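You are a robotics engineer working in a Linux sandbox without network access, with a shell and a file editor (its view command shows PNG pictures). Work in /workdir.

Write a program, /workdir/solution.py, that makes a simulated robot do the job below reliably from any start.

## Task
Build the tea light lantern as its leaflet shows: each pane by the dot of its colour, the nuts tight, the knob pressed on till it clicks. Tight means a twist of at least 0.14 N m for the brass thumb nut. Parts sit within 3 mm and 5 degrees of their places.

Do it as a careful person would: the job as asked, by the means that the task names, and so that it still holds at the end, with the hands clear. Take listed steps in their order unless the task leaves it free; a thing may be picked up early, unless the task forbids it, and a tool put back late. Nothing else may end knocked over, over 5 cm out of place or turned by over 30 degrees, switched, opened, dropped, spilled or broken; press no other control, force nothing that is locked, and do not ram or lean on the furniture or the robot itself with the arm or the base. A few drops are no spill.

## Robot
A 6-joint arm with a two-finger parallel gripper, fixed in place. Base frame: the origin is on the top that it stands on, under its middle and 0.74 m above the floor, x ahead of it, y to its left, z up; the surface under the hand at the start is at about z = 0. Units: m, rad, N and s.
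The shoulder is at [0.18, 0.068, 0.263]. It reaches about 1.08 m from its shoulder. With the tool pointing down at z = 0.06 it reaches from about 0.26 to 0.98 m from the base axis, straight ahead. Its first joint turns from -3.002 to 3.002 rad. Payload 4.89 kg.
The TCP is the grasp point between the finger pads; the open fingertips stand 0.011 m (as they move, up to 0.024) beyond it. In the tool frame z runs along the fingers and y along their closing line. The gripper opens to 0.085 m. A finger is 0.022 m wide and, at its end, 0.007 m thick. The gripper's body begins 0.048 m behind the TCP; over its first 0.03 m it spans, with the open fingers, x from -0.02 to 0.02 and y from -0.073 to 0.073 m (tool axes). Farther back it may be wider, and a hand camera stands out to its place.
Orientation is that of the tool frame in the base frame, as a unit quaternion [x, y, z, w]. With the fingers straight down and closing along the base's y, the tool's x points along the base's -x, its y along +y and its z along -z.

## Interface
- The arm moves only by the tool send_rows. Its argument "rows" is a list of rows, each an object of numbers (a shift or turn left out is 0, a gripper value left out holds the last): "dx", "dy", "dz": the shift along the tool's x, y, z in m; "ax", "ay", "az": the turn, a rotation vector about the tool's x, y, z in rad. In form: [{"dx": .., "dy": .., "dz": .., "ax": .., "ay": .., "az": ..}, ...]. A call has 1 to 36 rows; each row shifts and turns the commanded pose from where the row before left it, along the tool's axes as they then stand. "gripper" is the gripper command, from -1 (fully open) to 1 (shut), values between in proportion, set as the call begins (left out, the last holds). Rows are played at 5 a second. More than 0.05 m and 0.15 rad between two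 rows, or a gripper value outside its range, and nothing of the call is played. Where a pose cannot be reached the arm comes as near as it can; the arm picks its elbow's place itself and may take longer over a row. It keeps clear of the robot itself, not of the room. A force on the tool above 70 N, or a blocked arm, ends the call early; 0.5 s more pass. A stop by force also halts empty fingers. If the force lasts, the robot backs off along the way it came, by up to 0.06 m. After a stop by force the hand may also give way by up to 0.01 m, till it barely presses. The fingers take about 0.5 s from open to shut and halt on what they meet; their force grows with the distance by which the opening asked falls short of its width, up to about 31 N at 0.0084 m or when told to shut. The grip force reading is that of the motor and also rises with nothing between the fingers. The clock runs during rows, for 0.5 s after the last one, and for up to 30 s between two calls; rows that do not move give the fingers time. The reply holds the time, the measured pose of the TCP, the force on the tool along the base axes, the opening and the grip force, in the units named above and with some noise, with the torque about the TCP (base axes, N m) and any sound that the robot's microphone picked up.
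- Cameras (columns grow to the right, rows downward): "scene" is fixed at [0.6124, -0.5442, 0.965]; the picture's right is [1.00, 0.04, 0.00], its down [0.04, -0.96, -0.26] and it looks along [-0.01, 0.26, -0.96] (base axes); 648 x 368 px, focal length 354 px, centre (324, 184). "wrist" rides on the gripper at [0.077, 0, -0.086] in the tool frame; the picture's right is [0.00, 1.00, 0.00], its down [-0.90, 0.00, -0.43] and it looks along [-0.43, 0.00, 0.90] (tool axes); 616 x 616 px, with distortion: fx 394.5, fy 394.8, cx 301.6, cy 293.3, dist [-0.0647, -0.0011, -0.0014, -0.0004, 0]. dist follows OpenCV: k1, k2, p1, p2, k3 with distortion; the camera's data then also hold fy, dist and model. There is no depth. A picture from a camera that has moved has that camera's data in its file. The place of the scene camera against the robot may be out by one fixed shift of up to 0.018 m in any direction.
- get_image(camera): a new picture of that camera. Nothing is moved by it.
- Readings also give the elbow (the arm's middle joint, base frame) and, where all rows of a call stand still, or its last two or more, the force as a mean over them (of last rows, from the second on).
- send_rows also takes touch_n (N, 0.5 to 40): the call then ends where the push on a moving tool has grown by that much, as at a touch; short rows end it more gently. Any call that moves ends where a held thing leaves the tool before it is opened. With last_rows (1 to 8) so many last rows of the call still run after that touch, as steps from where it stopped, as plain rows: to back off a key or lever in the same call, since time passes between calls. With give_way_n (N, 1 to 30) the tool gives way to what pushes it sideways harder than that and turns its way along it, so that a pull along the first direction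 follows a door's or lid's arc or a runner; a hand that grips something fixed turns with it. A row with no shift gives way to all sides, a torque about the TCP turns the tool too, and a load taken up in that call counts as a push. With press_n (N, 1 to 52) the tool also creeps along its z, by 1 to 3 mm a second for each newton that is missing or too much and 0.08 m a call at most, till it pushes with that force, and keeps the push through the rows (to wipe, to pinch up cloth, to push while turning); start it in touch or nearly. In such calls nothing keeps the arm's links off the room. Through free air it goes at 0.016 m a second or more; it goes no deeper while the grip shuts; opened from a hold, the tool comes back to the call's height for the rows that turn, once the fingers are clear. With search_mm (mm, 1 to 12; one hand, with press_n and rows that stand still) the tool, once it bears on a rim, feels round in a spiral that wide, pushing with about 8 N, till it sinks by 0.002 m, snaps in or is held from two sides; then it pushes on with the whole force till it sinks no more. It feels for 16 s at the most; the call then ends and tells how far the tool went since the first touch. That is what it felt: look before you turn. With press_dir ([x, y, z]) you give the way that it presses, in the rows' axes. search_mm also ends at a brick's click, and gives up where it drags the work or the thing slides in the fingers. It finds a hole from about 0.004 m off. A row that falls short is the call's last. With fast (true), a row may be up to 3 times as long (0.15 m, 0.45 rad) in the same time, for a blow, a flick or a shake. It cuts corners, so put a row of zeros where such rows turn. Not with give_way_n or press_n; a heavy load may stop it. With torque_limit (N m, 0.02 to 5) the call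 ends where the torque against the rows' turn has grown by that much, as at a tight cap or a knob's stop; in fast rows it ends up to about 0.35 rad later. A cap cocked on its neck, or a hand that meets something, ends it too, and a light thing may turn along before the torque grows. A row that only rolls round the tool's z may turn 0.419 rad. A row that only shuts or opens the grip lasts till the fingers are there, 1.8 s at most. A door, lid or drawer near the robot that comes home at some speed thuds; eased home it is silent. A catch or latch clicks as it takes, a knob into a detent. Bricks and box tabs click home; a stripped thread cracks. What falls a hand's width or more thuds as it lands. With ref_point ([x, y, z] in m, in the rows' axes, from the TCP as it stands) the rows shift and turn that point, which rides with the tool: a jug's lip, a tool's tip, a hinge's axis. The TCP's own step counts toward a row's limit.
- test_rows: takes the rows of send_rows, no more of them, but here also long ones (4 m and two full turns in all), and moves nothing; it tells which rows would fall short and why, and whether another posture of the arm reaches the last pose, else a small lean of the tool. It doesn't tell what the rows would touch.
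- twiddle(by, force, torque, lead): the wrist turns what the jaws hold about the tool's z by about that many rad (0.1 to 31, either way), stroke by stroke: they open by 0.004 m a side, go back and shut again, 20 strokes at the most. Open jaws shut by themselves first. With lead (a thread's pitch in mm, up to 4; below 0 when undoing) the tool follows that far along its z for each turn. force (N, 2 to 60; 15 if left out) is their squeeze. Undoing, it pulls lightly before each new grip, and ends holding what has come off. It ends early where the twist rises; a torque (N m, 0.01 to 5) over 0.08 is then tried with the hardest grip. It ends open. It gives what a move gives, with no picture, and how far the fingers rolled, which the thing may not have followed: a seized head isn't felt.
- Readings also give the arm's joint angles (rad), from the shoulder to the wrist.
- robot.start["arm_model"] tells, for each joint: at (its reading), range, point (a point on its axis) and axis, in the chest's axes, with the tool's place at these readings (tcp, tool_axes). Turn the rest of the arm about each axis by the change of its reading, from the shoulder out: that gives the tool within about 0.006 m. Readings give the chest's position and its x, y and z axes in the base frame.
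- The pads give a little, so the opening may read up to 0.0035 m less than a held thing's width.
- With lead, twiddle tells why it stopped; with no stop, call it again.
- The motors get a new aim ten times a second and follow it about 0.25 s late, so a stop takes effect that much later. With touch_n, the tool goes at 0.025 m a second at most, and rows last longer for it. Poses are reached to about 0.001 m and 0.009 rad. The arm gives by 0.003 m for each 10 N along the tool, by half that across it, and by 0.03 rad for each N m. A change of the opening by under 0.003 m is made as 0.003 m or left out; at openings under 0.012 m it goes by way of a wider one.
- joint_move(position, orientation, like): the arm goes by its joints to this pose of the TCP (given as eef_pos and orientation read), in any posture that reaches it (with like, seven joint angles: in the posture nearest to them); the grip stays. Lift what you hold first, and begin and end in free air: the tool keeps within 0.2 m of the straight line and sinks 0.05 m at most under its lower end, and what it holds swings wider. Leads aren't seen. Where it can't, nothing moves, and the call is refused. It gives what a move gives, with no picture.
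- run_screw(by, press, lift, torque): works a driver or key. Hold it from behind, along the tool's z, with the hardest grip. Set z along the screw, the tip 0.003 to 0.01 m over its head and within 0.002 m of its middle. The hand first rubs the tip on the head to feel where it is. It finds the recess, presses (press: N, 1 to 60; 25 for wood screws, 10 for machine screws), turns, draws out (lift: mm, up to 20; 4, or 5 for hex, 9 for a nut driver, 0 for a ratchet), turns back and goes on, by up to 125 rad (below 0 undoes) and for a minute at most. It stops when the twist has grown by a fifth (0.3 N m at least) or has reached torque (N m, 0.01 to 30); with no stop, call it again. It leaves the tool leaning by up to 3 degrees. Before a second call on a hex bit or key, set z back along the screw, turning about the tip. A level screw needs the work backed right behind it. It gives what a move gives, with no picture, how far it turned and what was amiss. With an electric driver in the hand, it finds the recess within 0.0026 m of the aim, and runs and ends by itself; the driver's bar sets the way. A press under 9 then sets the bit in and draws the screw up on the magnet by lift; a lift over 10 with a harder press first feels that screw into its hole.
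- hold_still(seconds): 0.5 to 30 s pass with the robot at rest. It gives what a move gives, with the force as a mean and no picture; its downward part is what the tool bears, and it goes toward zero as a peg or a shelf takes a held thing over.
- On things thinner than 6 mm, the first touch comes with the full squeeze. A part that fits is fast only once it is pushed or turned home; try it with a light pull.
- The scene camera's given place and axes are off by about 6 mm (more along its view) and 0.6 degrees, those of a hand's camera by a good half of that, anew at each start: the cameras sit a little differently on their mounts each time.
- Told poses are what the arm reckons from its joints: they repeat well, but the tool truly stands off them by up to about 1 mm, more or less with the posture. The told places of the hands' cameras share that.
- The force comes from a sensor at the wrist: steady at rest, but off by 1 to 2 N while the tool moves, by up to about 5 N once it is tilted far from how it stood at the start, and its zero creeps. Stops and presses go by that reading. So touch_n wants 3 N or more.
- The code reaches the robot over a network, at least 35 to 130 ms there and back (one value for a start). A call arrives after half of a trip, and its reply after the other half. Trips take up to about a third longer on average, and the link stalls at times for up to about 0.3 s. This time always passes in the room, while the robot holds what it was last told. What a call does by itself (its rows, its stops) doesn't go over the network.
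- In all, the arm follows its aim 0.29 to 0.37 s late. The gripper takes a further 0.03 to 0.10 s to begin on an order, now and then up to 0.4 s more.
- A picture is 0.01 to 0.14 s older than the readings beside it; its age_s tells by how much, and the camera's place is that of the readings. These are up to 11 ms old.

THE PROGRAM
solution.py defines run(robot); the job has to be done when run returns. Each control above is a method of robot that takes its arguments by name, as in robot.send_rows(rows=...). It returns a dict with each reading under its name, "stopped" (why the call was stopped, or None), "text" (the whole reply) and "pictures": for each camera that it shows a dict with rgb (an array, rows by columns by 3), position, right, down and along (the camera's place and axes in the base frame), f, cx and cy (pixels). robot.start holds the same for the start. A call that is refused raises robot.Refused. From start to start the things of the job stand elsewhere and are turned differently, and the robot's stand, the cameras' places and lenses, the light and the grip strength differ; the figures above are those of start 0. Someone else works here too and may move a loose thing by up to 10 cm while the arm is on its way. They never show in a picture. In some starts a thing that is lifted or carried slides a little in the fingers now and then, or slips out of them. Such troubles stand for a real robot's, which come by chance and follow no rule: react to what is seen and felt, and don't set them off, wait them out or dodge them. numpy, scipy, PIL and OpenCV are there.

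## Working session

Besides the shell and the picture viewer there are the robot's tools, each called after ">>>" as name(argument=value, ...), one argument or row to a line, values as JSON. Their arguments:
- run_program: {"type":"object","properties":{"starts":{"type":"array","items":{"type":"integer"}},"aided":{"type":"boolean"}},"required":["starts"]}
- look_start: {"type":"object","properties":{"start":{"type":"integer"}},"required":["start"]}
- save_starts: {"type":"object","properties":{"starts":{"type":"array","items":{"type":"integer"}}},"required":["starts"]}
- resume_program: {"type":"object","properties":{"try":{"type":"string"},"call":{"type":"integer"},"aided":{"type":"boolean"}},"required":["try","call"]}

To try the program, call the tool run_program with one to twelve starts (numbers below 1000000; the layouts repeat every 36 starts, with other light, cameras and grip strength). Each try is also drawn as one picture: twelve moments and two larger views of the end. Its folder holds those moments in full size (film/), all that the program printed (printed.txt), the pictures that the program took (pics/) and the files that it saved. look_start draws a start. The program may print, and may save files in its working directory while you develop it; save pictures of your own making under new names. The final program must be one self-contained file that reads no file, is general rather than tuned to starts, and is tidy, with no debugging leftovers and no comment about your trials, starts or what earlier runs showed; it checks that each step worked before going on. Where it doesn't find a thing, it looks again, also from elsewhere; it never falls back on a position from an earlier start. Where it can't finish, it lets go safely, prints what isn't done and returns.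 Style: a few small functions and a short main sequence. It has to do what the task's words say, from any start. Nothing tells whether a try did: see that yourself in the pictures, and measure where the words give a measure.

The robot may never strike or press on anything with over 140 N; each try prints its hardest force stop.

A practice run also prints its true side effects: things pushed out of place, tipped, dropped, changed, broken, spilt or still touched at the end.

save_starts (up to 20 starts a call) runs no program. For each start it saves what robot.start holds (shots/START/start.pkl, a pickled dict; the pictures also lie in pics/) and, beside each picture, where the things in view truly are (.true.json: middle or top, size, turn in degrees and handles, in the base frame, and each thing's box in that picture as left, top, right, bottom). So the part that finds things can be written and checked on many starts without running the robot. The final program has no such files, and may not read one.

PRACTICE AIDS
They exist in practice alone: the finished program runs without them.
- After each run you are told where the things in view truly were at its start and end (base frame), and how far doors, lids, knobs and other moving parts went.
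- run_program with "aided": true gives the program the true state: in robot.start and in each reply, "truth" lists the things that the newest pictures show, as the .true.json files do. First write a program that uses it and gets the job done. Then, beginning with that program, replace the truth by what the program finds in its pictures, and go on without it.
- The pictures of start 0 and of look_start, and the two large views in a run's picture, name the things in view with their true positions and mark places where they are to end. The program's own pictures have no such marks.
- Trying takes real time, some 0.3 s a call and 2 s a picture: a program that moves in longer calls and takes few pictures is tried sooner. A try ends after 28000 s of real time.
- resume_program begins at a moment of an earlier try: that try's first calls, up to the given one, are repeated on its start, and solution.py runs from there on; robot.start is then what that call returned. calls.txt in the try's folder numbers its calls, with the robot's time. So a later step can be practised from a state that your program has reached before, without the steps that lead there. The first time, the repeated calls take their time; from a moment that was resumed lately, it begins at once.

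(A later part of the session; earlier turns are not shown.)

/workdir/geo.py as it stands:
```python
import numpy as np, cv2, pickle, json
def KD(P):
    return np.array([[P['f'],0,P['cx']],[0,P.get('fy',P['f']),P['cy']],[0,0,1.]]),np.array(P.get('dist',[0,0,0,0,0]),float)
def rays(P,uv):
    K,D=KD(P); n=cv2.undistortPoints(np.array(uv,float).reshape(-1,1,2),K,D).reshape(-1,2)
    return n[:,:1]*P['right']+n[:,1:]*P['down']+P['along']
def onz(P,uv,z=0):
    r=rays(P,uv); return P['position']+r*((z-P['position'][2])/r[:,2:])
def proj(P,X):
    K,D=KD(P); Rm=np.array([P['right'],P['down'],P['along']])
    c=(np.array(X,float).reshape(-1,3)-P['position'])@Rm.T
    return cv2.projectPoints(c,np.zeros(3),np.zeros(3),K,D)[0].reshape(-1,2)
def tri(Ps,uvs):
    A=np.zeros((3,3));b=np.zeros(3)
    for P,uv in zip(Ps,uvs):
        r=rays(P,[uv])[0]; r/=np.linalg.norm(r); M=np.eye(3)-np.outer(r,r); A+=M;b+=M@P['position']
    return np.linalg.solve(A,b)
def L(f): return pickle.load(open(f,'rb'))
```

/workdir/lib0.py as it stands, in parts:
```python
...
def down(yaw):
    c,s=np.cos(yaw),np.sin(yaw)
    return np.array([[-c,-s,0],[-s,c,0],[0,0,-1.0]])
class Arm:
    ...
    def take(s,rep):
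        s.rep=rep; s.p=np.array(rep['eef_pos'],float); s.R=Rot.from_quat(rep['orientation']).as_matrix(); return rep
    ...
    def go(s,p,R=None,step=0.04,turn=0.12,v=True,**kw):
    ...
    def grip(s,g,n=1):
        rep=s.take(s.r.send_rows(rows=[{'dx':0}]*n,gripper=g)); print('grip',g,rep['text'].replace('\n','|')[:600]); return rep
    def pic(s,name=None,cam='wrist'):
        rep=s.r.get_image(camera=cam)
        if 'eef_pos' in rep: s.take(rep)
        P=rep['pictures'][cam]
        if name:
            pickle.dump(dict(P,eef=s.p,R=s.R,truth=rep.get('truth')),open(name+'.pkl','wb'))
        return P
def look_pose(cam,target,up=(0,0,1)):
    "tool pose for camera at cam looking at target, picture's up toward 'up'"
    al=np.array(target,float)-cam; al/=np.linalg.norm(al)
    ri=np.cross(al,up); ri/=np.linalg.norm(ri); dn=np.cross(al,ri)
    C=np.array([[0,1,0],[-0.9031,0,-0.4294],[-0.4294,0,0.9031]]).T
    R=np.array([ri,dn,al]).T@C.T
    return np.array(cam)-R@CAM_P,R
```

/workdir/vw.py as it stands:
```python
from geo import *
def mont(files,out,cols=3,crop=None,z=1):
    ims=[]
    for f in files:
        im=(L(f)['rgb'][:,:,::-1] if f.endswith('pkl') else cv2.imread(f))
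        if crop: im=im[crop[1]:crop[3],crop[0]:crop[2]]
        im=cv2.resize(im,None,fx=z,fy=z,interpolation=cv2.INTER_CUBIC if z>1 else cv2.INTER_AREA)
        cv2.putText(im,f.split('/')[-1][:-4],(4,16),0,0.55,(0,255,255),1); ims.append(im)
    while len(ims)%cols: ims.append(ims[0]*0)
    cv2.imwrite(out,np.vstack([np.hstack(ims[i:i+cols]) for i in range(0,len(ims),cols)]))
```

```bash
cd /workdir && cat > vis0.py <<'E'
import numpy as np, cv2, pickle
from scipy.spatial.transform import Rotation as Rot
from scipy.optimize import least_squares
np.set_printoptions(precision=3,suppress=True,linewidth=180)
def L(f): return pickle.load(open(f,'rb'))
def pose(p=(0,0,0),r=(0,0,0)):
    T=np.eye(4); T[:3,:3]=cv2.Rodrigues(np.array(r,float))[0]; T[:3,3]=p; return T
def ap(T,X): return X@T[:3,:3].T+T[:3,3]
inv=np.linalg.inv
class View:
    def __init__(s,P):
        s.rgb=P['rgb']; s.img=cv2.GaussianBlur(P['rgb'].astype(np.float32),(0,0),0.6)
        s.T=np.eye(4); s.T[:3,:3]=Rot.from_matrix(np.array([P['right'],P['down'],P['along']]).T).as_matrix(); s.T[:3,3]=P['position']
        s.f=np.array([P['f'],P.get('fy',P['f'])]); s.c=np.array([P['cx'],P['cy']]); s.d=np.array(P.get('dist',np.zeros(5)))
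    def px(s,C):
        x,y=C[:,0]/C[:,2],C[:,1]/C[:,2]; r=x*x+y*y; k1,k2,p1,p2,k3=s.d; g=1+r*(k1+r*(k2+r*k3))
        return np.stack([x*g+2*p1*x*y+p2*(r+2*x*x),y*g+p1*(r+2*y*y)+2*p2*x*y],1)*s.f+s.c
def seg(a,b,n=10,m=0.08):
    a,b=np.array(a,float),np.array(b,float); t=np.linspace(m,1-m,n)[:,None]
    return np.hstack([a+t*(b-a),np.tile((b-a)/np.linalg.norm(b-a),(n,1))])
def ring(r,z,c=(0,0),n=32,a0=0,a1=2*np.pi):
    a=a0+(np.arange(n)+.5)/n*(a1-a0)
    return np.stack([c[0]+r*np.cos(a),c[1]+r*np.sin(a),z+0*a,-np.sin(a),np.cos(a),0*a],1)
def search(v,T,M,R):
    p=v.px(ap(T,M[:,:3])); t=v.px(ap(T,M[:,:3]+1e-4*M[:,3:6]))-p; t/=np.linalg.norm(t,axis=1)[:,None]+1e-12; n=t[:,::-1]*[1,-1]
    o=np.arange(-R-1,R+1.01,0.5)
    pr=0
    for k in (-1,0,1):
        g=(p[:,None]+n[:,None]*o[None,:,None]+k*t[:,None]).astype(np.float32)
        pr=pr+cv2.remap(v.img,g[...,0],g[...,1],cv2.INTER_CUBIC,borderMode=cv2.BORDER_REPLICATE)/3
    G=np.linalg.norm(pr[:,2:]-pr[:,:-2],axis=2); oo=o[1:-1]
    i=np.argmax((G*np.exp(-0.5*(oo/R)**2))[:,1:-1],1)+1; k=np.arange(len(p))
    a,b,c=G[k,i-1],G[k,i],G[k,i+1]
    d=oo[i]+0.5*np.clip(0.5*(a-c)/np.minimum(a-2*b+c,-1e-6),-1,1)
    ok=(b>4)&(b>=a)&(b>=c)&(p>3).all(1)&(p<612).all(1)
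    return p+n*d[:,None],n,ok
def fit(views,f,x0,Rs=(10,6,3,2,2),prior=None,verbose=False):
    "f(x,i)->(T_cam_obj,M)"
    x=np.array(x0,float)
    for R in Rs:
        E=[search(v,*f(x,i),R) for i,v in enumerate(views)]
        def res(x):
            out=[]
            for i,v in enumerate(views):
                T,M=f(x,i); q,n,ok=E[i]; out.append((((v.px(ap(T,M[:,:3]))-q)*n).sum(1))[ok])
            if prior is not None: out.append(prior(x))
            return np.concatenate(out)
        r=least_squares(res,x,loss='cauchy',f_scale=max(0.3,R/6),x_scale='jac',max_nfev=15); x=r.x
    if verbose: print('n',len(r.fun),'med',np.median(abs(r.fun)),'inl',(abs(r.fun)<.7).mean())
    return x,r
def draw(v,T,M,z=3,pad=25,size=None):
    p=v.px(ap(T,M[:,:3])); lo=np.clip(p.min(0)-pad,0,615).astype(int); hi=np.clip(p.max(0)+pad,1,616).astype(int)
    if size:
        c=(lo+hi)//2; h=max(hi-lo)//2; lo=np.clip(c-h,0,max(0,616-2*h)); hi=lo+2*h; z=size/(2*h)
    im=cv2.resize(v.rgb[lo[1]:hi[1],lo[0]:hi[0],::-1],(size,size) if size else None,fx=z,fy=z,interpolation=cv2.INTER_CUBIC)
    for q in (p-lo+.5)*z-.5: cv2.circle(im,tuple(np.round(q*16).astype(int).tolist()),20,(255,255,0),-1,cv2.LINE_AA,4)
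    return im
E
cat > cal0.py <<'E'
from vis0 import *
V=[View(L('runs/006_start0/b%d.pkl'%k)) for k in range(15)]
def model(g,cam):
    half,top,dot,dr,rod,rr,well,sock=g*1e-3
    out=[]
    for k in range(4):
        Rz=pose(r=(0,0,k*np.pi/2)); c=ap(inv(Rz),cam[None])[0]
        m=[seg((half,-half,top),(half,half,top),14),ring(dr,top,(dot,0),12)]
        d=np.array([rod,rod])-c[:2]; d/=np.linalg.norm(d); e=np.array([-d[1],d[0]])*rr
        for s in(1,-1): m.append(seg(np.r_[rod+s*e,0.03],np.r_[rod+s*e,0.1],8))
        m=np.vstack(m); out.append(np.hstack([ap(Rz,m[:,:3]),ap(Rz,m[:,3:])]))
    out.append(ring(well,top,n=24))
    return np.vstack(out)
g0=np.array([72,16,62,6.5,48,3,29,11.])
def Tb(x): return pose(np.array([0.609,-0.309,0])+x[:3]*1e-3,(0,0,np.radians(137+x[3])))@pose(r=(x[4]*1e-3,x[5]*1e-3,0))
def f(x,i):
    T=inv(V[i].T@pose(x[6:9]*1e-3,x[9:12]*1e-3))@Tb(x)
    g=g0+np.r_[0,x[12:19]]
    return T,model(g,inv(inv(V[i].T)@Tb(x*0))[:3,3])
x,r=fit(V,f,np.zeros(19),prior=lambda x:np.r_[x[4:6]*.1,x[12:]*.1,x[2]*0.1],verbose=True)
print('base',x[:6],'he',x[6:12],'g',g0+np.r_[0,x[12:]])
g=g0+np.r_[0,x[12:]]
for i in range(15):
    T0,M=f(x,i)
    y,r=fit([V[i]],lambda y,_:(T0@pose(y[:3]*1e-3,y[3:]*1e-3),M),np.zeros(6),Rs=(3,2,2))
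    print(i,y,np.median(abs(r.fun)).round(2))
cv2.imwrite('v/a.png',np.hstack([draw(V[i],*f(x,i),size=800) for i in (2,14)]))
E
time python3 cal0.py
```

```text
n 2432 med 0.3038945414897337 inl 0.8634868421052632
base [-0.204  0.193  2.203 -0.219 -0.902 -1.988] he [ -3.197   1.956   4.56   -4.346   5.421 -14.893] g [72.    18.007 61.715  6.487 48.047  2.758 28.906 11.   ]
0 [ 0.17  -0.27   0.405 -1.586  3.325 -0.086] 0.13
1 [-0.008  0.011 -0.118  0.982 -2.463  0.055] 0.2
2 [ 0.544  0.699  0.132  6.457 -2.678  0.749] 0.24
3 [-0.382  0.072 -0.111 -0.666  4.394 -1.076] 0.15
4 [0.203 0.121 0.05  1.276 0.317 0.07 ] 0.26
5 [ 0.172 -0.271  0.044 -0.619 -0.542 -0.783] 0.19
6 [-0.094 -0.075  0.333  0.885  3.178 -0.941] 0.17
7 [-0.1    0.096  0.044  1.695 -1.477 -0.601] 0.11
8 [ 0.083  0.054  0.128 -1.053 -0.564  0.01 ] 0.11
9 [-0.099 -0.033  0.064 -0.966 -1.124  1.36 ] 0.25
10 [-0.196  0.349 -0.694  2.891  0.457  0.234] 0.15
11 [ 0.242 -0.197 -0.141  1.497 -1.764 -1.241] 0.16
12 [-0.084  0.28  -0.013  2.904  1.91   0.154] 0.16
13 [-0.073  0.18  -0.429  3.952 -1.711  0.051] 0.2
14 [-0.141 -0.11  -0.094 -1.996  0.773  0.638] 0.17
real	0m11.340s
user	0m15.604s
sys	0m0.274s
```

View /workdir/v/a.png

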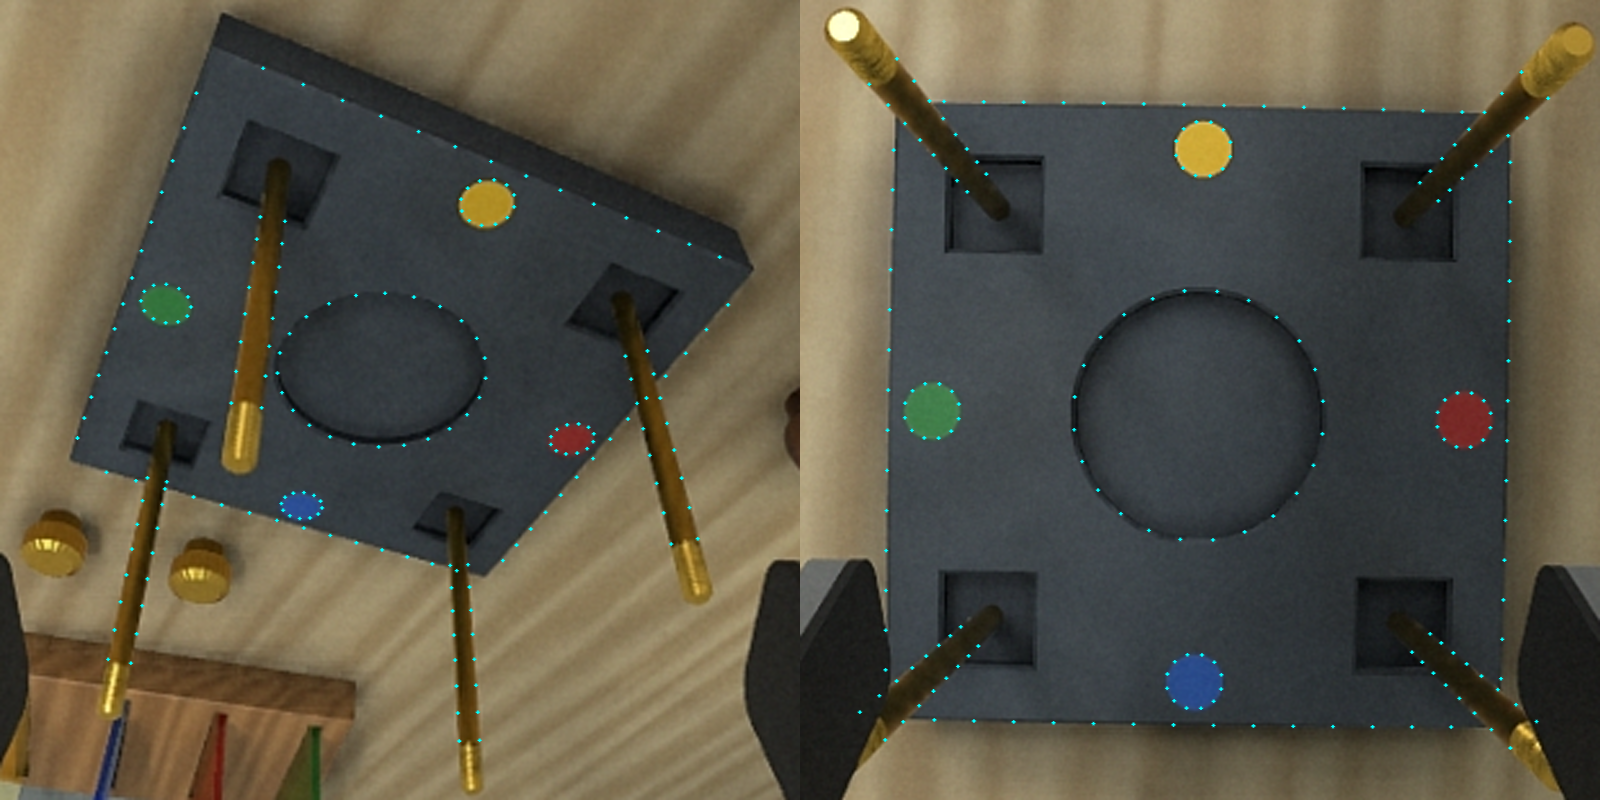

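```bash
cd /workdir && python3 -c "
from geo import *
np.set_printoptions(precision=2,suppress=True,linewidth=200)
out=[]
allp={}
for s in range(36):
    d=L(f'shots/{s}/start.pkl');P=d['pictures']['scene']
    T=[t for c in ('scene','wrist') for t in json.load(open(f'shots/{s}/pics/000_{c}.true.json'))['things']]
    b=np.array([t['centre'][:2] for t in T if 'slate' in t['name']][0])
    aim=onz(P,[[324,184]])[0,:2]
    r=[np.hypot(t['centre'][0]-.06,t['centre'][1]) for t in T if 'pane' in t['name']]
    X=np.array([t['centre'][:2] for t in T])
    print(s,'aim-base',aim-b,'pane r %.3f %.3f'%(min(r),max(r)),'min r %.2f'%np.hypot(*X.T).min(),'far from base %.2f'%np.hypot(*(X-b).T).max(), '| ',end='' if s%2==0 else '\n')
"
cat lib0.py > solution.py; cat >> solution.py <<'E'
def view(target,dist,yaw,elev):
    h=np.array([np.cos(yaw),np.sin(yaw),0]); al=h*np.sin(elev)-np.array([0,0,1])*np.cos(elev)
    return look_pose(np.array(target)-al*dist,target,-h)
def run(robot):
    a=Arm(robot); D=np.radians
    a.go([0.52,-0.55,0.12],down(D(-45)))
    for g in (-1,-0.5,-0.2,0,0.3,0.5,0.75,1):
        a.grip(g,3); a.pic('g%d'%(g*100)); 
    a.pic('s0','scene')
    for g in (1,0.3,-0.4,-1):
        a.grip(g,3)
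        a.go([0.50,-0.55,0.03],down(D(-45))); a.go([0.50,-0.55,0.03],down(D(-45)))
        rep=a.take(robot.send_rows(rows=[{'dz':0.001}]*25,touch_n=4)); print(rep['text'].replace('\n','|')[:500])
        rep=a.take(robot.hold_still(seconds=0.5)); print(rep['text'].replace('\n','|')[:200])
        rep=a.take(robot.send_rows(rows=[{'dz':-0.005}])); print(rep['text'].replace('\n','|')[:200])
    for name,t,yaw,e,d in [('nut',[0.539,-0.484,0.009],45,68,.15),('cowl',[0.415,-0.372,0.025],45,75,.19),('post',[0.342,-0.241,0.04],45,75,.19),('knob',[0.682,-0.191,0.013],137,66,.15),('light',[0.633,-0.145,0.014],137,55,.16)]:
        p,R=view(t,d,D(yaw),D(e))
        a.go(np.r_[a.p[:2],0.22]); a.go(np.r_[p[:2],0.22],R); a.go(p,R); robot.hold_still(seconds=0.5); a.pic('%s%d'%(name,e))
    a.go(np.r_[a.p[:2],0.3]); a.go([0.6,-0.35,0.45],down(0))
    R=Rot.from_euler('y',-80,degrees=True).as_matrix()@down(0)
    for k,(g,rz) in enumerate([(-1,0),(0.5,0),(0.5,-90)]):
        a.go([0.68,-0.42,0.55],R@Rot.from_euler('z',rz,degrees=True).as_matrix()); a.grip(g,3); a.pic('s%d'%(k+1),'scene')
E
```

```text
0 aim-base [-0.01  0.03] pane r 0.874 0.878 min r 0.34 far from base 0.37 | 1 aim-base [ 0.07 -0.09] pane r 0.825 0.857 min r 0.30 far from base 0.35 | 
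2 aim-base [ 0.01 -0.08] pane r 0.820 0.831 min r 0.24 far from base 0.35 | 3 aim-base [-0.11 -0.04] pane r 0.771 0.804 min r 0.33 far from base 0.32 | 
4 aim-base [ 0.02 -0.01] pane r 0.806 0.832 min r 0.26 far from base 0.39 | 5 aim-base [0.01 0.04] pane r 0.840 0.891 min r 0.33 far from base 0.35 | 
6 aim-base [0.12 0.03] pane r 1.001 1.028 min r 0.46 far from base 0.33 | 7 aim-base [0.1  0.17] pane r 1.001 1.034 min r 0.44 far from base 0.39 | 
8 aim-base [0.16 0.05] pane r 0.864 0.911 min r 0.43 far from base 0.31 | 9 aim-base [-0.06  0.02] pane r 0.945 0.996 min r 0.47 far from base 0.32 | 
10 aim-base [ 0.21 -0.09] pane r 0.808 0.844 min r 0.35 far from base 0.37 | 11 aim-base [0.01 0.03] pane r 1.013 1.023 min r 0.53 far from base 0.37 | 
12 aim-base [ 0.08 -0.05] pane r 0.867 0.898 min r 0.32 far from base 0.41 | 13 aim-base [0.03 0.03] pane r 0.884 0.907 min r 0.37 far from base 0.44 | 
14 aim-base [-0.02 -0.06] pane r 0.893 0.904 min r 0.37 far from base 0.33 | 15 aim-base [-0.04 -0.08] pane r 0.974 1.034 min r 0.41 far from base 0.44 | 
16 aim-base [0.1  0.01] pane r 0.930 0.956 min r 0.47 far from base 0.30 | 17 aim-base [0.04 0.12] pane r 0.790 0.841 min r 0.31 far from base 0.30 | 
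18 aim-base [ 0.18 -0.06] pane r 0.867 0.890 min r 0.44 far from base 0.31 | 19 aim-base [0.17 0.11] pane r 0.829 0.854 min r 0.37 far from base 0.42 | 
20 aim-base [0.13 0.05] pane r 0.828 0.849 min r 0.36 far from base 0.39 | 21 aim-base [ 0.19 -0.  ] pane r 0.844 0.867 min r 0.38 far from base 0.35 | 
22 aim-base [0. 0.] pane r 0.871 0.898 min r 0.29 far from base 0.42 | 23 aim-base [0.07 0.08] pane r 0.872 0.884 min r 0.33 far from base 0.38 | 
24 aim-base [0.06 0.05] pane r 0.975 0.987 min r 0.40 far from base 0.36 | 25 aim-base [ 0.   -0.04] pane r 0.853 0.887 min r 0.44 far from base 0.35 | 
26 aim-base [ 0.02 -0.06] pane r 0.905 0.937 min r 0.41 far from base 0.34 | 27 aim-base [0.23 0.18] pane r 0.965 0.992 min r 0.46 far from base 0.41 | 
28 aim-base [ 0.12 -0.02] pane r 0.916 0.928 min r 0.44 far from base 0.31 | 29 aim-base [ 0.03 -0.03] pane r 0.920 0.938 min r 0.37 far from base 0.35 | 
30 aim-base [-0.  0.] pane r 0.913 0.937 min r 0.38 far from base 0.38 | 31 aim-base [-0.    0.04] pane r 0.869 0.872 min r 0.38 far from base 0.36 | 
32 aim-base [0.15 0.01] pane r 0.880 0.897 min r 0.29 far from base 0.42 | 33 aim-base [0.05 0.08] pane r 1.035 1.065 min r 0.51 far from base 0.44 | 
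34 aim-base [0.2  0.09] pane r 0.974 1.003 min r 0.50 far from base 0.36 | 35 aim-base [ 0.01 -0.01] pane r 0.923 0.926 min r 0.36 far from base 0.37 | 
```

>>> run_program(
  starts=[0],
)

```text
start 0: the program ran to its end; ended at 108 s after 78 calls; force stops 0; side effects: none; picture: runs/008_start0/film.png
truly, at the start (base frame, m): slate lantern base middle [0.609, -0.309, 0.056], turned 137.0 degrees; cork coaster middle [0.335, -0.056, 0.007], turned 75.0 degrees; tea light holder middle [0.534, -0.153, 0.007], turned 152.0 degrees; white tea light middle [0.633, -0.145, 0.014], turned -136.0 degrees; grooved post middle [0.375, -0.122, 0.039], turned 179.0 degrees; grooved post middle [0.37, -0.192, 0.039], turned -74.0 degrees; grooved post middle [0.342, -0.241, 0.039], turned -51.0 degrees; grooved post middle [0.427, -0.25, 0.039], turned -60.0 degrees; red pane middle [0.805, -0.458, 0.042], turned -35.0 degrees; yellow pane middle [0.758, -0.527, 0.042], turned -35.0 degrees; green pane middle [0.828, -0.425, 0.042], turned -35.0 degrees; blue pane middle [0.781, -0.494, 0.042], turned -35.0 degrees; top frame middle [0.504, -0.021, 0.017], turned -54.0 degrees; copper vent cowl middle [0.415, -0.372, 0.025], turned -25.0 degrees; brass thumb nut middle [0.539, -0.484, 0.009], turned 177.0 degrees; brass thumb nut middle [0.58, -0.45, 0.009], turned -155.0 degrees
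truly, at the end (base frame, m): slate lantern base middle [0.609, -0.309, 0.056], turned 137.0 degrees; cork coaster middle [0.335, -0.056, 0.007], turned 75.0 degrees; white tea light middle [0.633, -0.145, 0.014], turned -136.0 degrees; grooved post middle [0.375, -0.122, 0.039], turned 179.0 degrees; red pane middle [0.805, -0.458, 0.042], turned -35.0 degrees; yellow pane middle [0.758, -0.527, 0.042], turned -35.0 degrees; green pane middle [0.828, -0.425, 0.042], turned -35.0 degrees; blue pane middle [0.781, -0.494, 0.042], turned -35.0 degrees; top frame middle [0.504, -0.021, 0.017], turned -54.0 degrees; copper vent cowl middle [0.415, -0.372, 0.025], turned -25.0 degrees; brass thumb nut middle [0.539, -0.484, 0.009], turned 177.0 degrees; brass thumb nut middle [0.657, -0.447, 0.009], turned -71.0 degrees; brass thumb nut middle [0.689, -0.405, 0.009], turned -60.0 degrees
 [ 0.56  0.27 -0.3 ] rot [0.0004 0.0034 0.0008] F [0.9, -0.9, -1.2] T [0.18, 0.17, 0.0] gap 0.0846 0.0 t 84.7 None [] real 0.9
go [ 0.6488 -0.1598  0.069 ] err mm [ 0.26 -0.43  0.33] rot [ 0.0033  0.0002 -0.0004] F [0.9, -0.5, -0.6] T [0.09, 0.11, 0.05] gap 0.0846 0.1 t 86.5 None [] real 0.7
go [ 0.6491 -0.1602  0.3   ] err mm [-1.   0.9  0.6] rot [-0.0018 -0.0061  0.0019] F [0.6, -1.0, -1.0] T [0.18, 0.11, -0.02] gap 0.0846 0.0 t 89.6 None [] real 0.7
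go [ 0.6  -0.35  0.45] err mm [-0.8  0.9 -0.6] rot [-0.002  0.002  0.   ] F [0.6, -0.5, -0.3] T [0.08, 0.1, -0.01] gap 0.0846 0.1 t 95.5 None [] real 2.3
go [ 0.68 -0.42  0.55] err mm [0.  0.1 0.6] rot [0.0015 0.0024 0.0013] F [0.1, 0.3, 2.1] T [-0.01, 0.25, 0.05] gap 0.0846 0.2 t 98.6 None [] real 1.3
grip -1 t: 100.0|eef_pos: [0.6803, -0.4202, 0.5504]|orientation: [0.0, 0.766, 0.002, 0.643]|ft_force: [0.1, 0.3, 1.9]|mean force: [-0.04, 0.24, 1.81]|ft_torque: [-0.01, 0.23, 0.05]|finger_gap: 0.0846|grasp_force: 0.0|joint angles: [-1.072, 0.384, 0.0, 1.604, 3.203, 0.522, -0.309]|elbow: [0.142, -0.136, 0.657]|joints allow a turn about the tool's z of: [3.316, -2.618]|chest position: [-0.0002, -0.0001, 0.2629]|chest axes: [[1.0, 0.0, 0.0], [0.0, 1.0, 0.0], [0.0, 0.0, 1.0]]
go [ 0.68 -0.42  0.55] err mm [0.3 0.2 0.6] rot [-0.0046 -0.0004 -0.0039] F [0.1, 0.5, 1.8] T [0.0, 0.2, 0.02] gap 0.0846 0.1 t 101.0 None [] real 0.4
grip 0.5 t: 102.7|eef_pos: [0.6803, -0.4199, 0.5504]|orientation: [0.0, 0.766, -0.002, 0.643]|ft_force: [-0.2, 0.2, 1.7]|mean force: [-0.05, 0.23, 1.76]|ft_torque: [0.0, 0.18, 0.04]|finger_gap: 0.0211|grasp_force: 0.1|joint angles: [-1.072, 0.382, 0.0, 1.606, 3.21, 0.531, -0.309]|elbow: [0.142, -0.136, 0.657]|joints allow a turn about the tool's z of: [3.316, -2.618]|chest position: [-0.0002, -0.0001, 0.2629]|chest axes: [[1.0, 0.0, 0.0], [0.0, 1.0, 0.0], [0.0, 0.0, 1.0]]
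go [ 0.68 -0.42  0.55] err mm [0.4 0.1 0.1] rot [ 0.004   0.0017 -0.0003] F [-0.1, 0.3, 2.3] T [-0.01, 0.26, 0.03] gap 0.0211 0.1 t 106.3 None [] real 1.4
grip 0.5 t: 107.7|eef_pos: [0.6803, -0.42, 0.5501]|orientation: [-0.541, 0.543, -0.453, 0.455]|ft_force: [0.1, 0.3, 2.3]|mean force: [0.23, 0.32, 2.11]|ft_torque: [-0.01, 0.27, 0.03]|finger_gap: 0.0211|grasp_force: 0.0|joint angles: [-1.072, 0.382, 0.0, 1.606, 3.206, 0.529, -1.876]|elbow: [0.142, -0.136, 0.657]|joints allow a turn about the tool's z of: [4.887, -1.047]|chest position: [-0.0002, -0.0001, 0.2629]|chest axes: [[1.0, 0.0, 0.0], [0.0, 1.0, 0.0], [0.0, 0.0, 1.0]]
```

```bash
cd /workdir && d=$(ls -d runs/*_start0 | tail -1); echo $d; grep -v '^go' $d/printed.txt | sed 's/joint angles.*elbow//; s/chest.*//; s/orientation[^|]*|//; s/ft_torque[^|]*|//; s/joints allow[^|]*|//' | cut -c1-330; python3 -c "
from vw import *
d='$d/'
mont([d+'g%d.pkl'%k for k in (-100,-20,0,30,50,100)],'v/a.png',3,(0,280,616,616))
mont([d+n+'.pkl' for n in ('nut68','cowl75','post75','knob66','light55')],'v/b.png',3,(202,183,402,403),2.6)
mont([d+'s%d.pkl'%k for k in (1,2,3)],'v/c.png',3,(200,0,520,368),2)
"
```

```text
runs/008_start0
grip -1 t: 3.5|eef_pos: [0.5197, -0.5495, 0.1199]|ft_force: [0.1, 0.2, 0.3]|mean force: [0.01, 0.2, 0.26]|finger_gap: 0.085|grasp_force: 0.0|: [0.2031, -0.2408, 0.5831]|
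grip -0.5 t: 5.1|eef_pos: [0.5197, -0.5495, 0.1198]|ft_force: [0.1, -0.1, 0.1]|mean force: [-0.02, 0.17, 0.21]|finger_gap: 0.064|grasp_force: 0.0|: [0.2031, -0.2408, 0.5831]|
grip -0.2 t: 6.7|eef_pos: [0.5197, -0.5495, 0.1198]|ft_force: [0.0, 0.3, 0.2]|mean force: [-0.02, 0.18, 0.2]|finger_gap: 0.0511|grasp_force: 0.0|: [0.2031, -0.2408, 0.5831]|
grip 0 t: 8.3|eef_pos: [0.5197, -0.5495, 0.1198]|ft_force: [0.0, 0.1, 0.0]|mean force: [-0.02, 0.22, 0.23]|finger_gap: 0.0421|grasp_force: 0.1|: [0.2031, -0.2408, 0.5831]|
grip 0.3 t: 10.0|eef_pos: [0.5197, -0.5495, 0.1197]|ft_force: [-0.1, 0.0, 0.1]|mean force: [-0.04, 0.21, 0.2]|finger_gap: 0.03|grasp_force: 0.0|: [0.2031, -0.2408, 0.5831]|
grip 0.5 t: 11.6|eef_pos: [0.5197, -0.5495, 0.1197]|ft_force: [-0.1, 0.1, 0.3]|mean force: [-0.02, 0.2, 0.21]|finger_gap: 0.0211|grasp_force: 0.1|: [0.2031, -0.2408, 0.5831]|
grip 0.75 t: 13.2|eef_pos: [0.5197, -0.5494, 0.1197]|ft_force: [0.1, 0.1, 0.0]|mean force: [-0.04, 0.16, 0.2]|finger_gap: 0.0105|grasp_force: 0.1|: [0.2031, -0.2408, 0.5831]|
grip 1 t: 14.8|eef_pos: [0.5198, -0.5494, 0.1196]|ft_force: [0.1, 0.2, 0.2]|mean force: [-0.01, 0.25, 0.22]|finger_gap: 0.0|grasp_force: 23.2|: [0.2031, -0.2408, 0.5831]|
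grip 1 t: 16.3|eef_pos: [0.5198, -0.5494, 0.1196]|ft_force: [0.1, 0.3, 0.1]|mean force: [0.0, 0.28, 0.23]|finger_gap: 0.0|grasp_force: 23.2|: [0.2031, -0.2408, 0.5831]|
t: 21.1|eef_pos: [0.5003, -0.5503, 0.0239]|ft_force: [-0.2, 0.2, 1.1]|finger_gap: 0.0|grasp_force: 23.3|: [0.213, -0.278, 0.546]|
t: 22.2|eef_pos: [0.5004, -0.5503, 0.0239]|ft_force: [-0.2, 0.0, 0.7]|mean force: [-0.15, 0.09, 0.73]|finger_gap: 0.0|grasp_forc
t: 23.2|eef_pos: [0.4993, -0.5502, 0.0289]|ft_force: [-0.1, 0.1, 0.3]|finger_gap: 0.0|grasp_force: 23.4|joint angles: [-1.089, 0.83
grip 0.3 t: 24.7|eef_pos: [0.5004, -0.5503, 0.0291]|ft_force: [-0.1, 0.4, 0.1]|mean force: [-0.02, 0.21, 0.01]|finger_gap: 0.03|grasp_force: 0.0|: [0.212, -0.2761, 0.548]|
t: 29.1|eef_pos: [0.5006, -0.5502, 0.0236]|ft_force: [0.2, -0.1, 0.9]|finger_gap: 0.03|grasp_force: 0.7|: [0.2141, -0.2781, 0.5459]|
t: 30.2|eef_pos: [0.5006, -0.5502, 0.0236]|ft_force: [0.3, -0.3, 0.6]|mean force: [0.15, -0.15, 0.7]|finger_gap: 0.03|grasp_fo
t: 31.1|eef_pos: [0.5004, -0.5503, 0.0286]|ft_force: [0.2, -0.1, -0.3]|finger_gap: 0.03|grasp_force: 0.1|joint angles: [-1.08
grip -0.4 t: 32.6|eef_pos: [0.5005, -0.5503, 0.0286]|ft_force: [-0.2, 0.1, -0.1]|mean force: [0.06, -0.2, -0.08]|finger_gap: 0.0601|grasp_force: 0.1|: [0.212, -0.2758, 0.5481]|
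t: 38.0|eef_pos: [0.4998, -0.5503, 0.019]|ft_force: [0.2, 0.0, 1.2]|finger_gap: 0.0601|grasp_force: 0.2|: [0.2138, -0.2789, 0.544]|
t: 39.1|eef_pos: [0.4998, -0.5503, 0.019]|ft_force: [0.2, 0.1, 1.1]|mean force: [0.1, 0.11, 1.02]|finger_gap: 0.0601|grasp_force
t: 40.1|eef_pos: [0.4999, -0.5504, 0.0241]|ft_force: [0.1, -0.3, -0.3]|finger_gap: 0.0601|grasp_force: 0.1|joint angles: [-1.08
grip -1 t: 41.7|eef_pos: [0.5, -0.5504, 0.024]|ft_force: [-0.1, -0.3, 0.2]|mean force: [-0.13, -0.13, 0.06]|finger_gap: 0.0846|grasp_force: 0.1|: [0.2141, -0.2771, 0.5459]|
t: 48.6|eef_pos: [0.5003, -0.5502, 0.011]|ft_force: [0.2, -0.3, 0.7]|finger_gap: 0.085|grasp_force: 0.2|: [0.217, -0.283, 0.5391]|
t: 49.7|eef_pos: [0.5002, -0.5502, 0.0111]|ft_force: [0.0, -0.3, 0.4]|mean force: [0.28, -0.35, 0.36]|finger_gap: 0.0846|grasp_force:
t: 50.6|eef_pos: [0.5, -0.5501, 0.0159]|ft_force: [0.1, -0.3, -0.5]|finger_gap: 0.0846|grasp_force: 0.0|joint angles: [-1.087, 0.855
grip -1 t: 100.0|eef_pos: [0.6803, -0.4202, 0.5504]|ft_force: [0.1, 0.3, 1.9]|mean force: [-0.04, 0.24, 1.81]|finger_gap: 0.0846|grasp_force: 0.0|: [0.142, -0.136, 0.657]|
grip 0.5 t: 102.7|eef_pos: [0.6803, -0.4199, 0.5504]|ft_force: [-0.2, 0.2, 1.7]|mean force: [-0.05, 0.23, 1.76]|finger_gap: 0.0211|grasp_force: 0.1|: [0.142, -0.136, 0.657]|
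grip 0.5 t: 107.7|eef_pos: [0.6803, -0.42, 0.5501]|ft_force: [0.1, 0.3, 2.3]|mean force: [0.23, 0.32, 2.11]|finger_gap: 0.0211|grasp_force: 0.0|: [0.142, -0.136, 0.657]|
```

View /workdir/v/a.png

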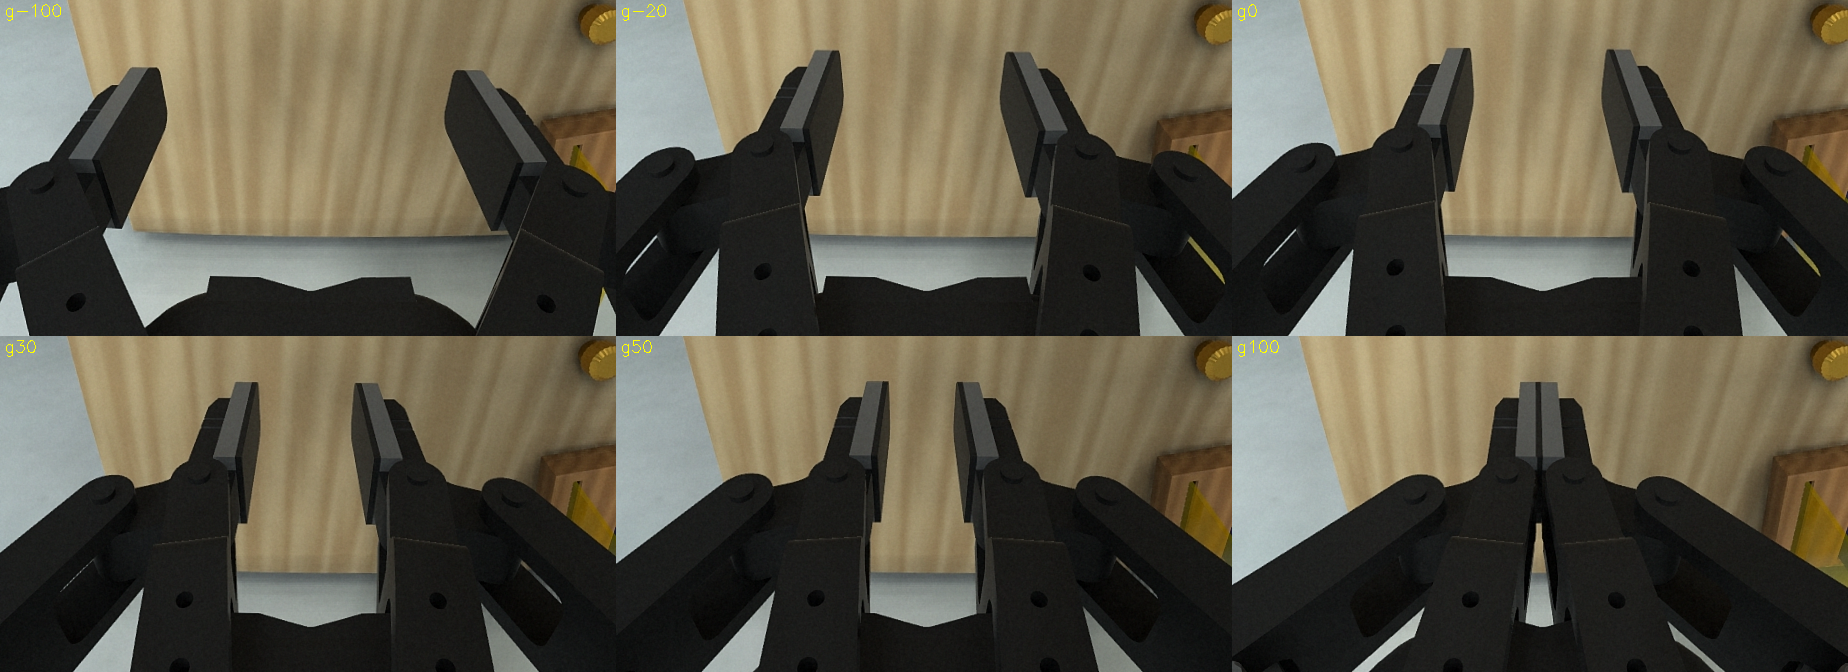

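View /workdir/v/b.png

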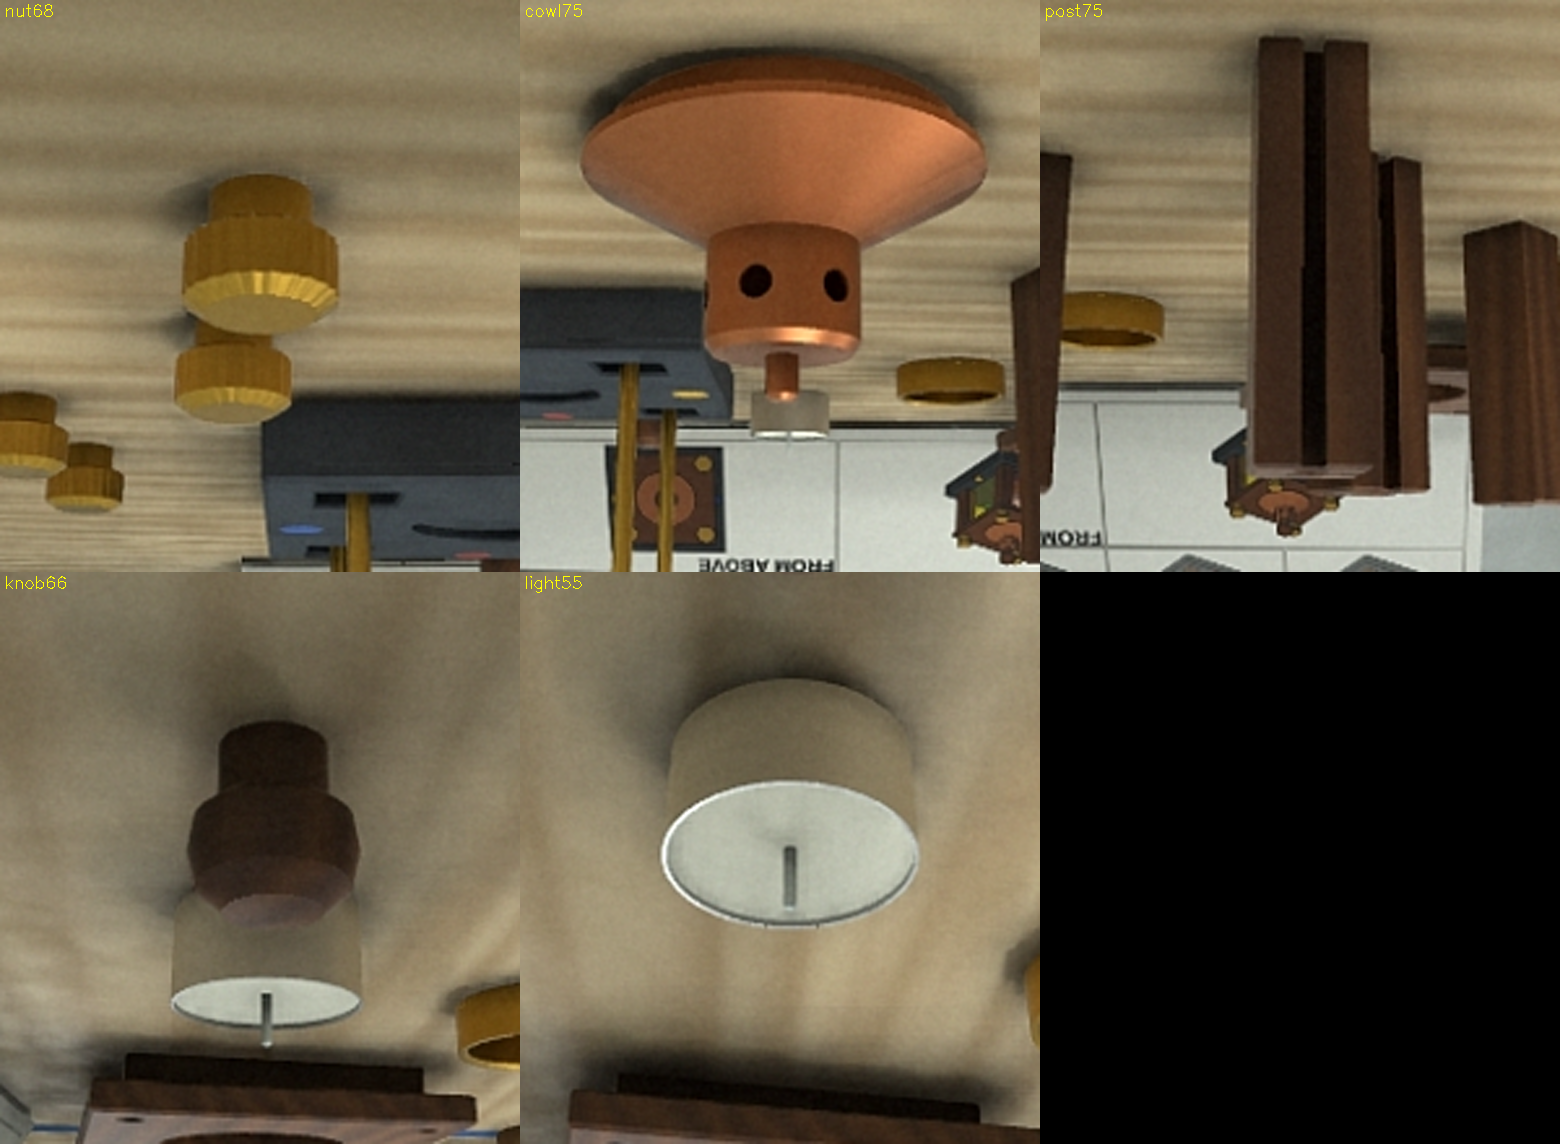

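View /workdir/v/c.png

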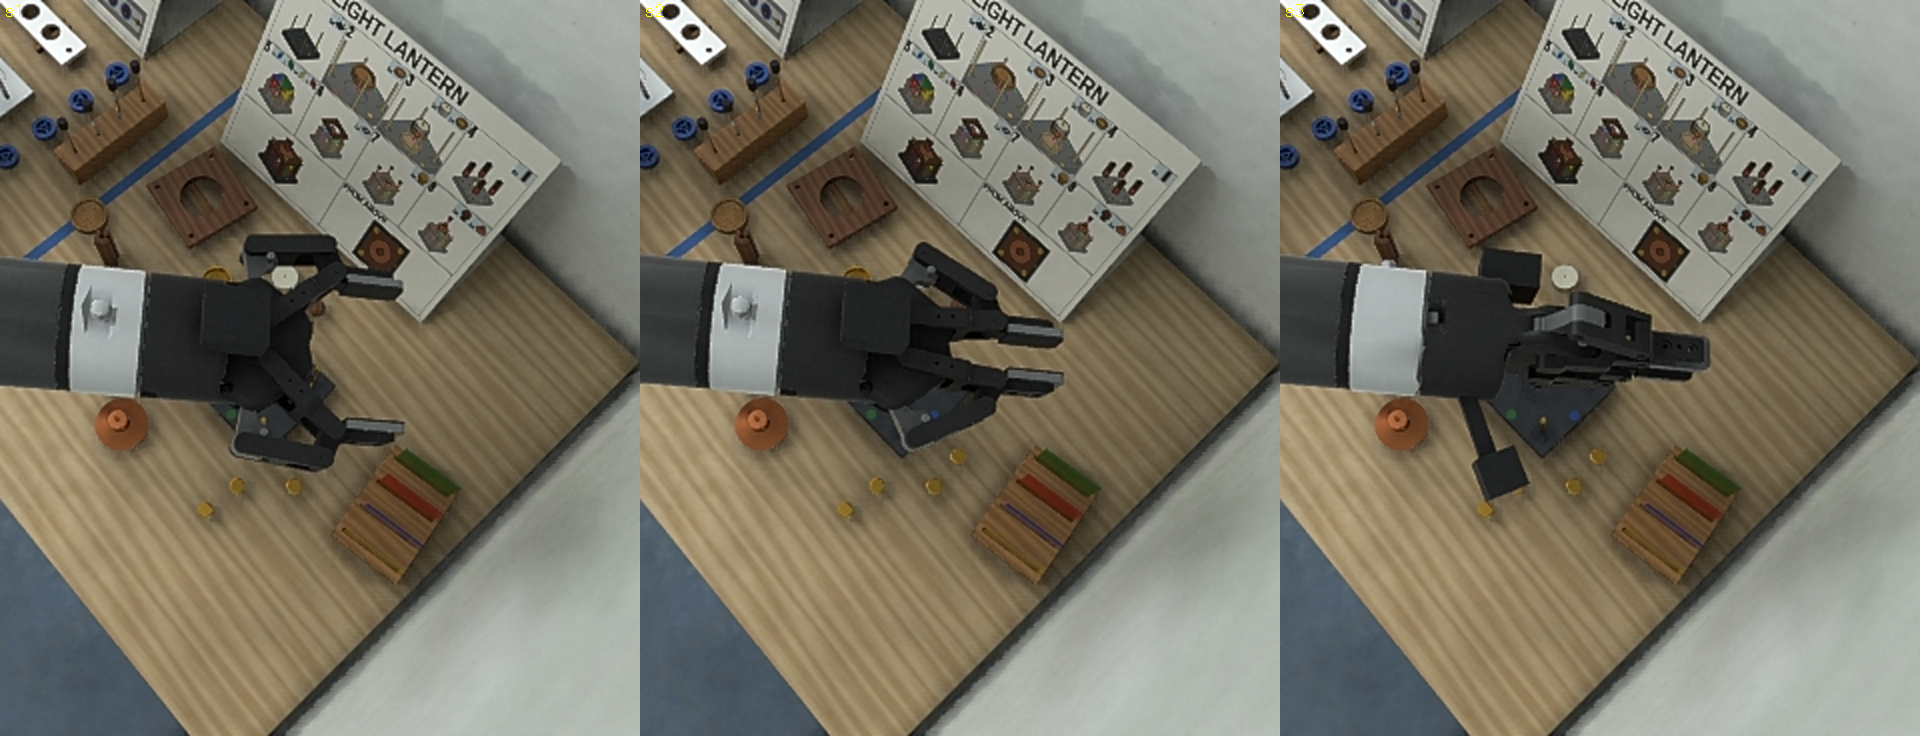

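```bash
cd /workdir && cat > dims.py <<'E'
from vis0 import *
import sys
HE=pose(np.array([-3.197,1.956,4.56])*1e-3,np.array([-4.346,5.421,-14.893])*1e-3)
def V(f):
    v=View(L('runs/'+f+'.pkl')); v.T=v.T@HE; return v
def lathe(prof,c):
    prof=np.array(prof,float)*1e-3; out=[ring(r,z,n=40) for r,z in prof if r>0]
    D=np.hypot(c[0],c[1]); az=np.arctan2(c[1],c[0])
    for (r0,z0),(r1,z1) in zip(prof,prof[1:]):
        if abs(z1-z0)<0.002: continue
        k=(r0+(r1-r0)*(c[2]-z0)/(z1-z0))/D
        if abs(k)<1:
            for a in az+np.arccos(k)*np.array([1,-1]):
                out.append(seg((r0*np.cos(a),r0*np.sin(a),z0),(r1*np.cos(a),r1*np.sin(a),z1),5,.15))
    return np.vstack(out)
def vis(prof,M,c):
    poly=np.array([(-1,prof[0][1])]+list(prof)+[(-1,prof[-1][1])],float)
    im=np.zeros((600,600),np.uint8); cv2.fillPoly(im,[np.round(poly*10).astype(np.int32)],1); im=cv2.erode(im,np.ones((4,4)))
    d=c-M[:,:3]; d/=np.linalg.norm(d,axis=1)[:,None]
    P=M[:,None,:3]+d[:,None]*np.arange(0.5,70,0.5)[None,:,None]*1e-3
    return ~im[np.clip(P[...,2]*1e4,0,599).astype(int),np.clip(np.hypot(P[...,0],P[...,1])*1e4,0,599).astype(int)].any(1)
parts={
'nut':([.539,-.484],[(7,0),(7,7),(11,7.5),(11,16),(8.3,18)],['006_start0/nut0','006_start0/nut35','008_start0/nut68']),
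'knob':([.682,-.191],[(8,0),(8,10),(11,11),(12,17),(11,22),(7,26)],['006_start0/knob0','006_start0/knob35','008_start0/knob66']),
'cowl':([.415,-.372],[(32,0),(32,5),(37,5),(37,7),(14,22),(14,40),(13,42),(3,42),(3,50)],['006_start0/cowl0','006_start0/cowl35','008_start0/cowl75']),
'light':([.633,-.145],[(19,0),(19,18)],['006_start0/light0','006_start0/light35','008_start0/light55']),
'holder':([.534,-.153],[(22,0),(22,13),(20,13),(20,2)],['006_start0/holder0','006_start0/holder35','006_start0/b7']),
'cork':([.335,-.056],[(28,0),(28,13),(23,13),(23,7)],['006_start0/cork0','006_start0/cork35','006_start0/frame0']),
}
rows=[]
for n,(xy,prof,fs) in parts.items():
    vs=[V(f) for f in fs]; p0=np.array(prof,float)
    cs=[v.T[:3,3]-np.r_[xy,0] for v in vs]
    class Keep: pass
    x=np.zeros(2+p0.size)
    base=[lathe(p0,c) for c in cs]; keep=[vis(prof,M,c) for M,c in zip(base,cs)]
    def f(x,i):
        M=lathe(p0+x[2:].reshape(-1,2),cs[i])
        if len(M)!=len(keep[i]): M=base[i]
        return inv(vs[i].T)@pose(np.r_[np.array(xy)+x[:2]*1e-3,0]),M[keep[i]]
    x,r=fit(vs,f,x,Rs=(3,2,2),prior=lambda x:np.r_[x[2:]*.5])
    print(n,x[:2],(p0+x[2:].reshape(-1,2)).round(1).tolist())
    rows.append(np.vstack([draw(v,*f(x,i),size=320,pad=8) for i,v in enumerate(vs)]))
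cv2.imwrite('v/a.png',np.hstack(rows))
# frame, post
vs=[V('006_start0/frame0'),V('006_start0/frame35')]
def sq(h,z): return np.vstack([seg(a+(z,),b+(z,),12) for a,b in [((h,-h),(h,h)),((h,h),(-h,h)),((-h,h),(-h,-h)),((-h,-h),(h,-h))]])
def f(x,i):
    M=np.vstack([sq(.061+x[3]*1e-3,0),ring(.031+x[4]*1e-3,0)]+[ring(.004+x[5]*1e-3,0,(a*(.048+x[6]*1e-3),b*(.048+x[6]*1e-3)),10) for a in(1,-1) for b in (1,-1)])
    return inv(vs[i].T)@pose([.504+x[0]*1e-3,-.021+x[1]*1e-3,.022+x[7]*1e-3],(0,0,np.radians(-54+x[2]))),M
x,r=fit(vs,f,np.zeros(8),Rs=(6,3,2,2));print('frame',x)
a=draw(vs[0],*f(x,0),size=640)
def ortho(v,T,z,h,n=640):
    g=np.linspace(-h,h,n); X=np.stack(np.meshgrid(g,-g),-1).reshape(-1,2); p=v.px(ap(inv(v.T)@T,np.c_[X,np.full(len(X),z)])).reshape(n,n,2).astype(np.float32)
    im=cv2.remap(v.rgb[:,:,::-1].copy(),p[...,0],p[...,1],cv2.INTER_CUBIC)
    return im
b=ortho(V('006_start0/post0'),pose([.427,-.25,0],(0,0,np.radians(-60))),.078,.016)
c=ortho(V('006_start0/b14'),pose([.6088,-.3088,0],(0,0,np.radians(136.8)))@pose([.048,.048,0]),.0202,.016)
cv2.imwrite('v/b.png',np.hstack([a,cv2.convertScaleAbs(b,alpha=1.6),cv2.convertScaleAbs(c,alpha=2.5)]))
E
python3 dims.py
```

```text
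nut [-0.033 -0.38 ] [[7.2, -0.5], [7.1, 7.0], [10.9, 7.8], [10.9, 15.8], [7.9, 17.8]]
knob [-0.414  0.177] [[7.9, -0.5], [9.5, 10.0], [10.8, 10.6], [12.0, 16.5], [11.0, 21.8], [7.1, 25.4]]
cowl [-0.552 -0.351] [[31.3, 0.5], [32.0, 5.0], [36.6, 4.7], [37.2, 7.5], [13.9, 22.2], [14.0, 40.2], [12.5, 42.2], [3.0, 42.3], [3.0, 49.2]]
light [ 0.037 -0.071] [[18.5, 0.3], [19.0, 18.2]]
holder [-0.143 -0.393] [[22.1, 0.2], [22.2, 12.8], [20.7, 12.6], [21.4, -0.9]]
cork [-0.256  0.444] [[27.8, -0.1], [28.0, 12.9], [22.9, 11.9], [23.3, 8.0]]
frame [-0.186  0.     0.111 -0.029  0.586 -0.353 -0.053 -0.907]
```

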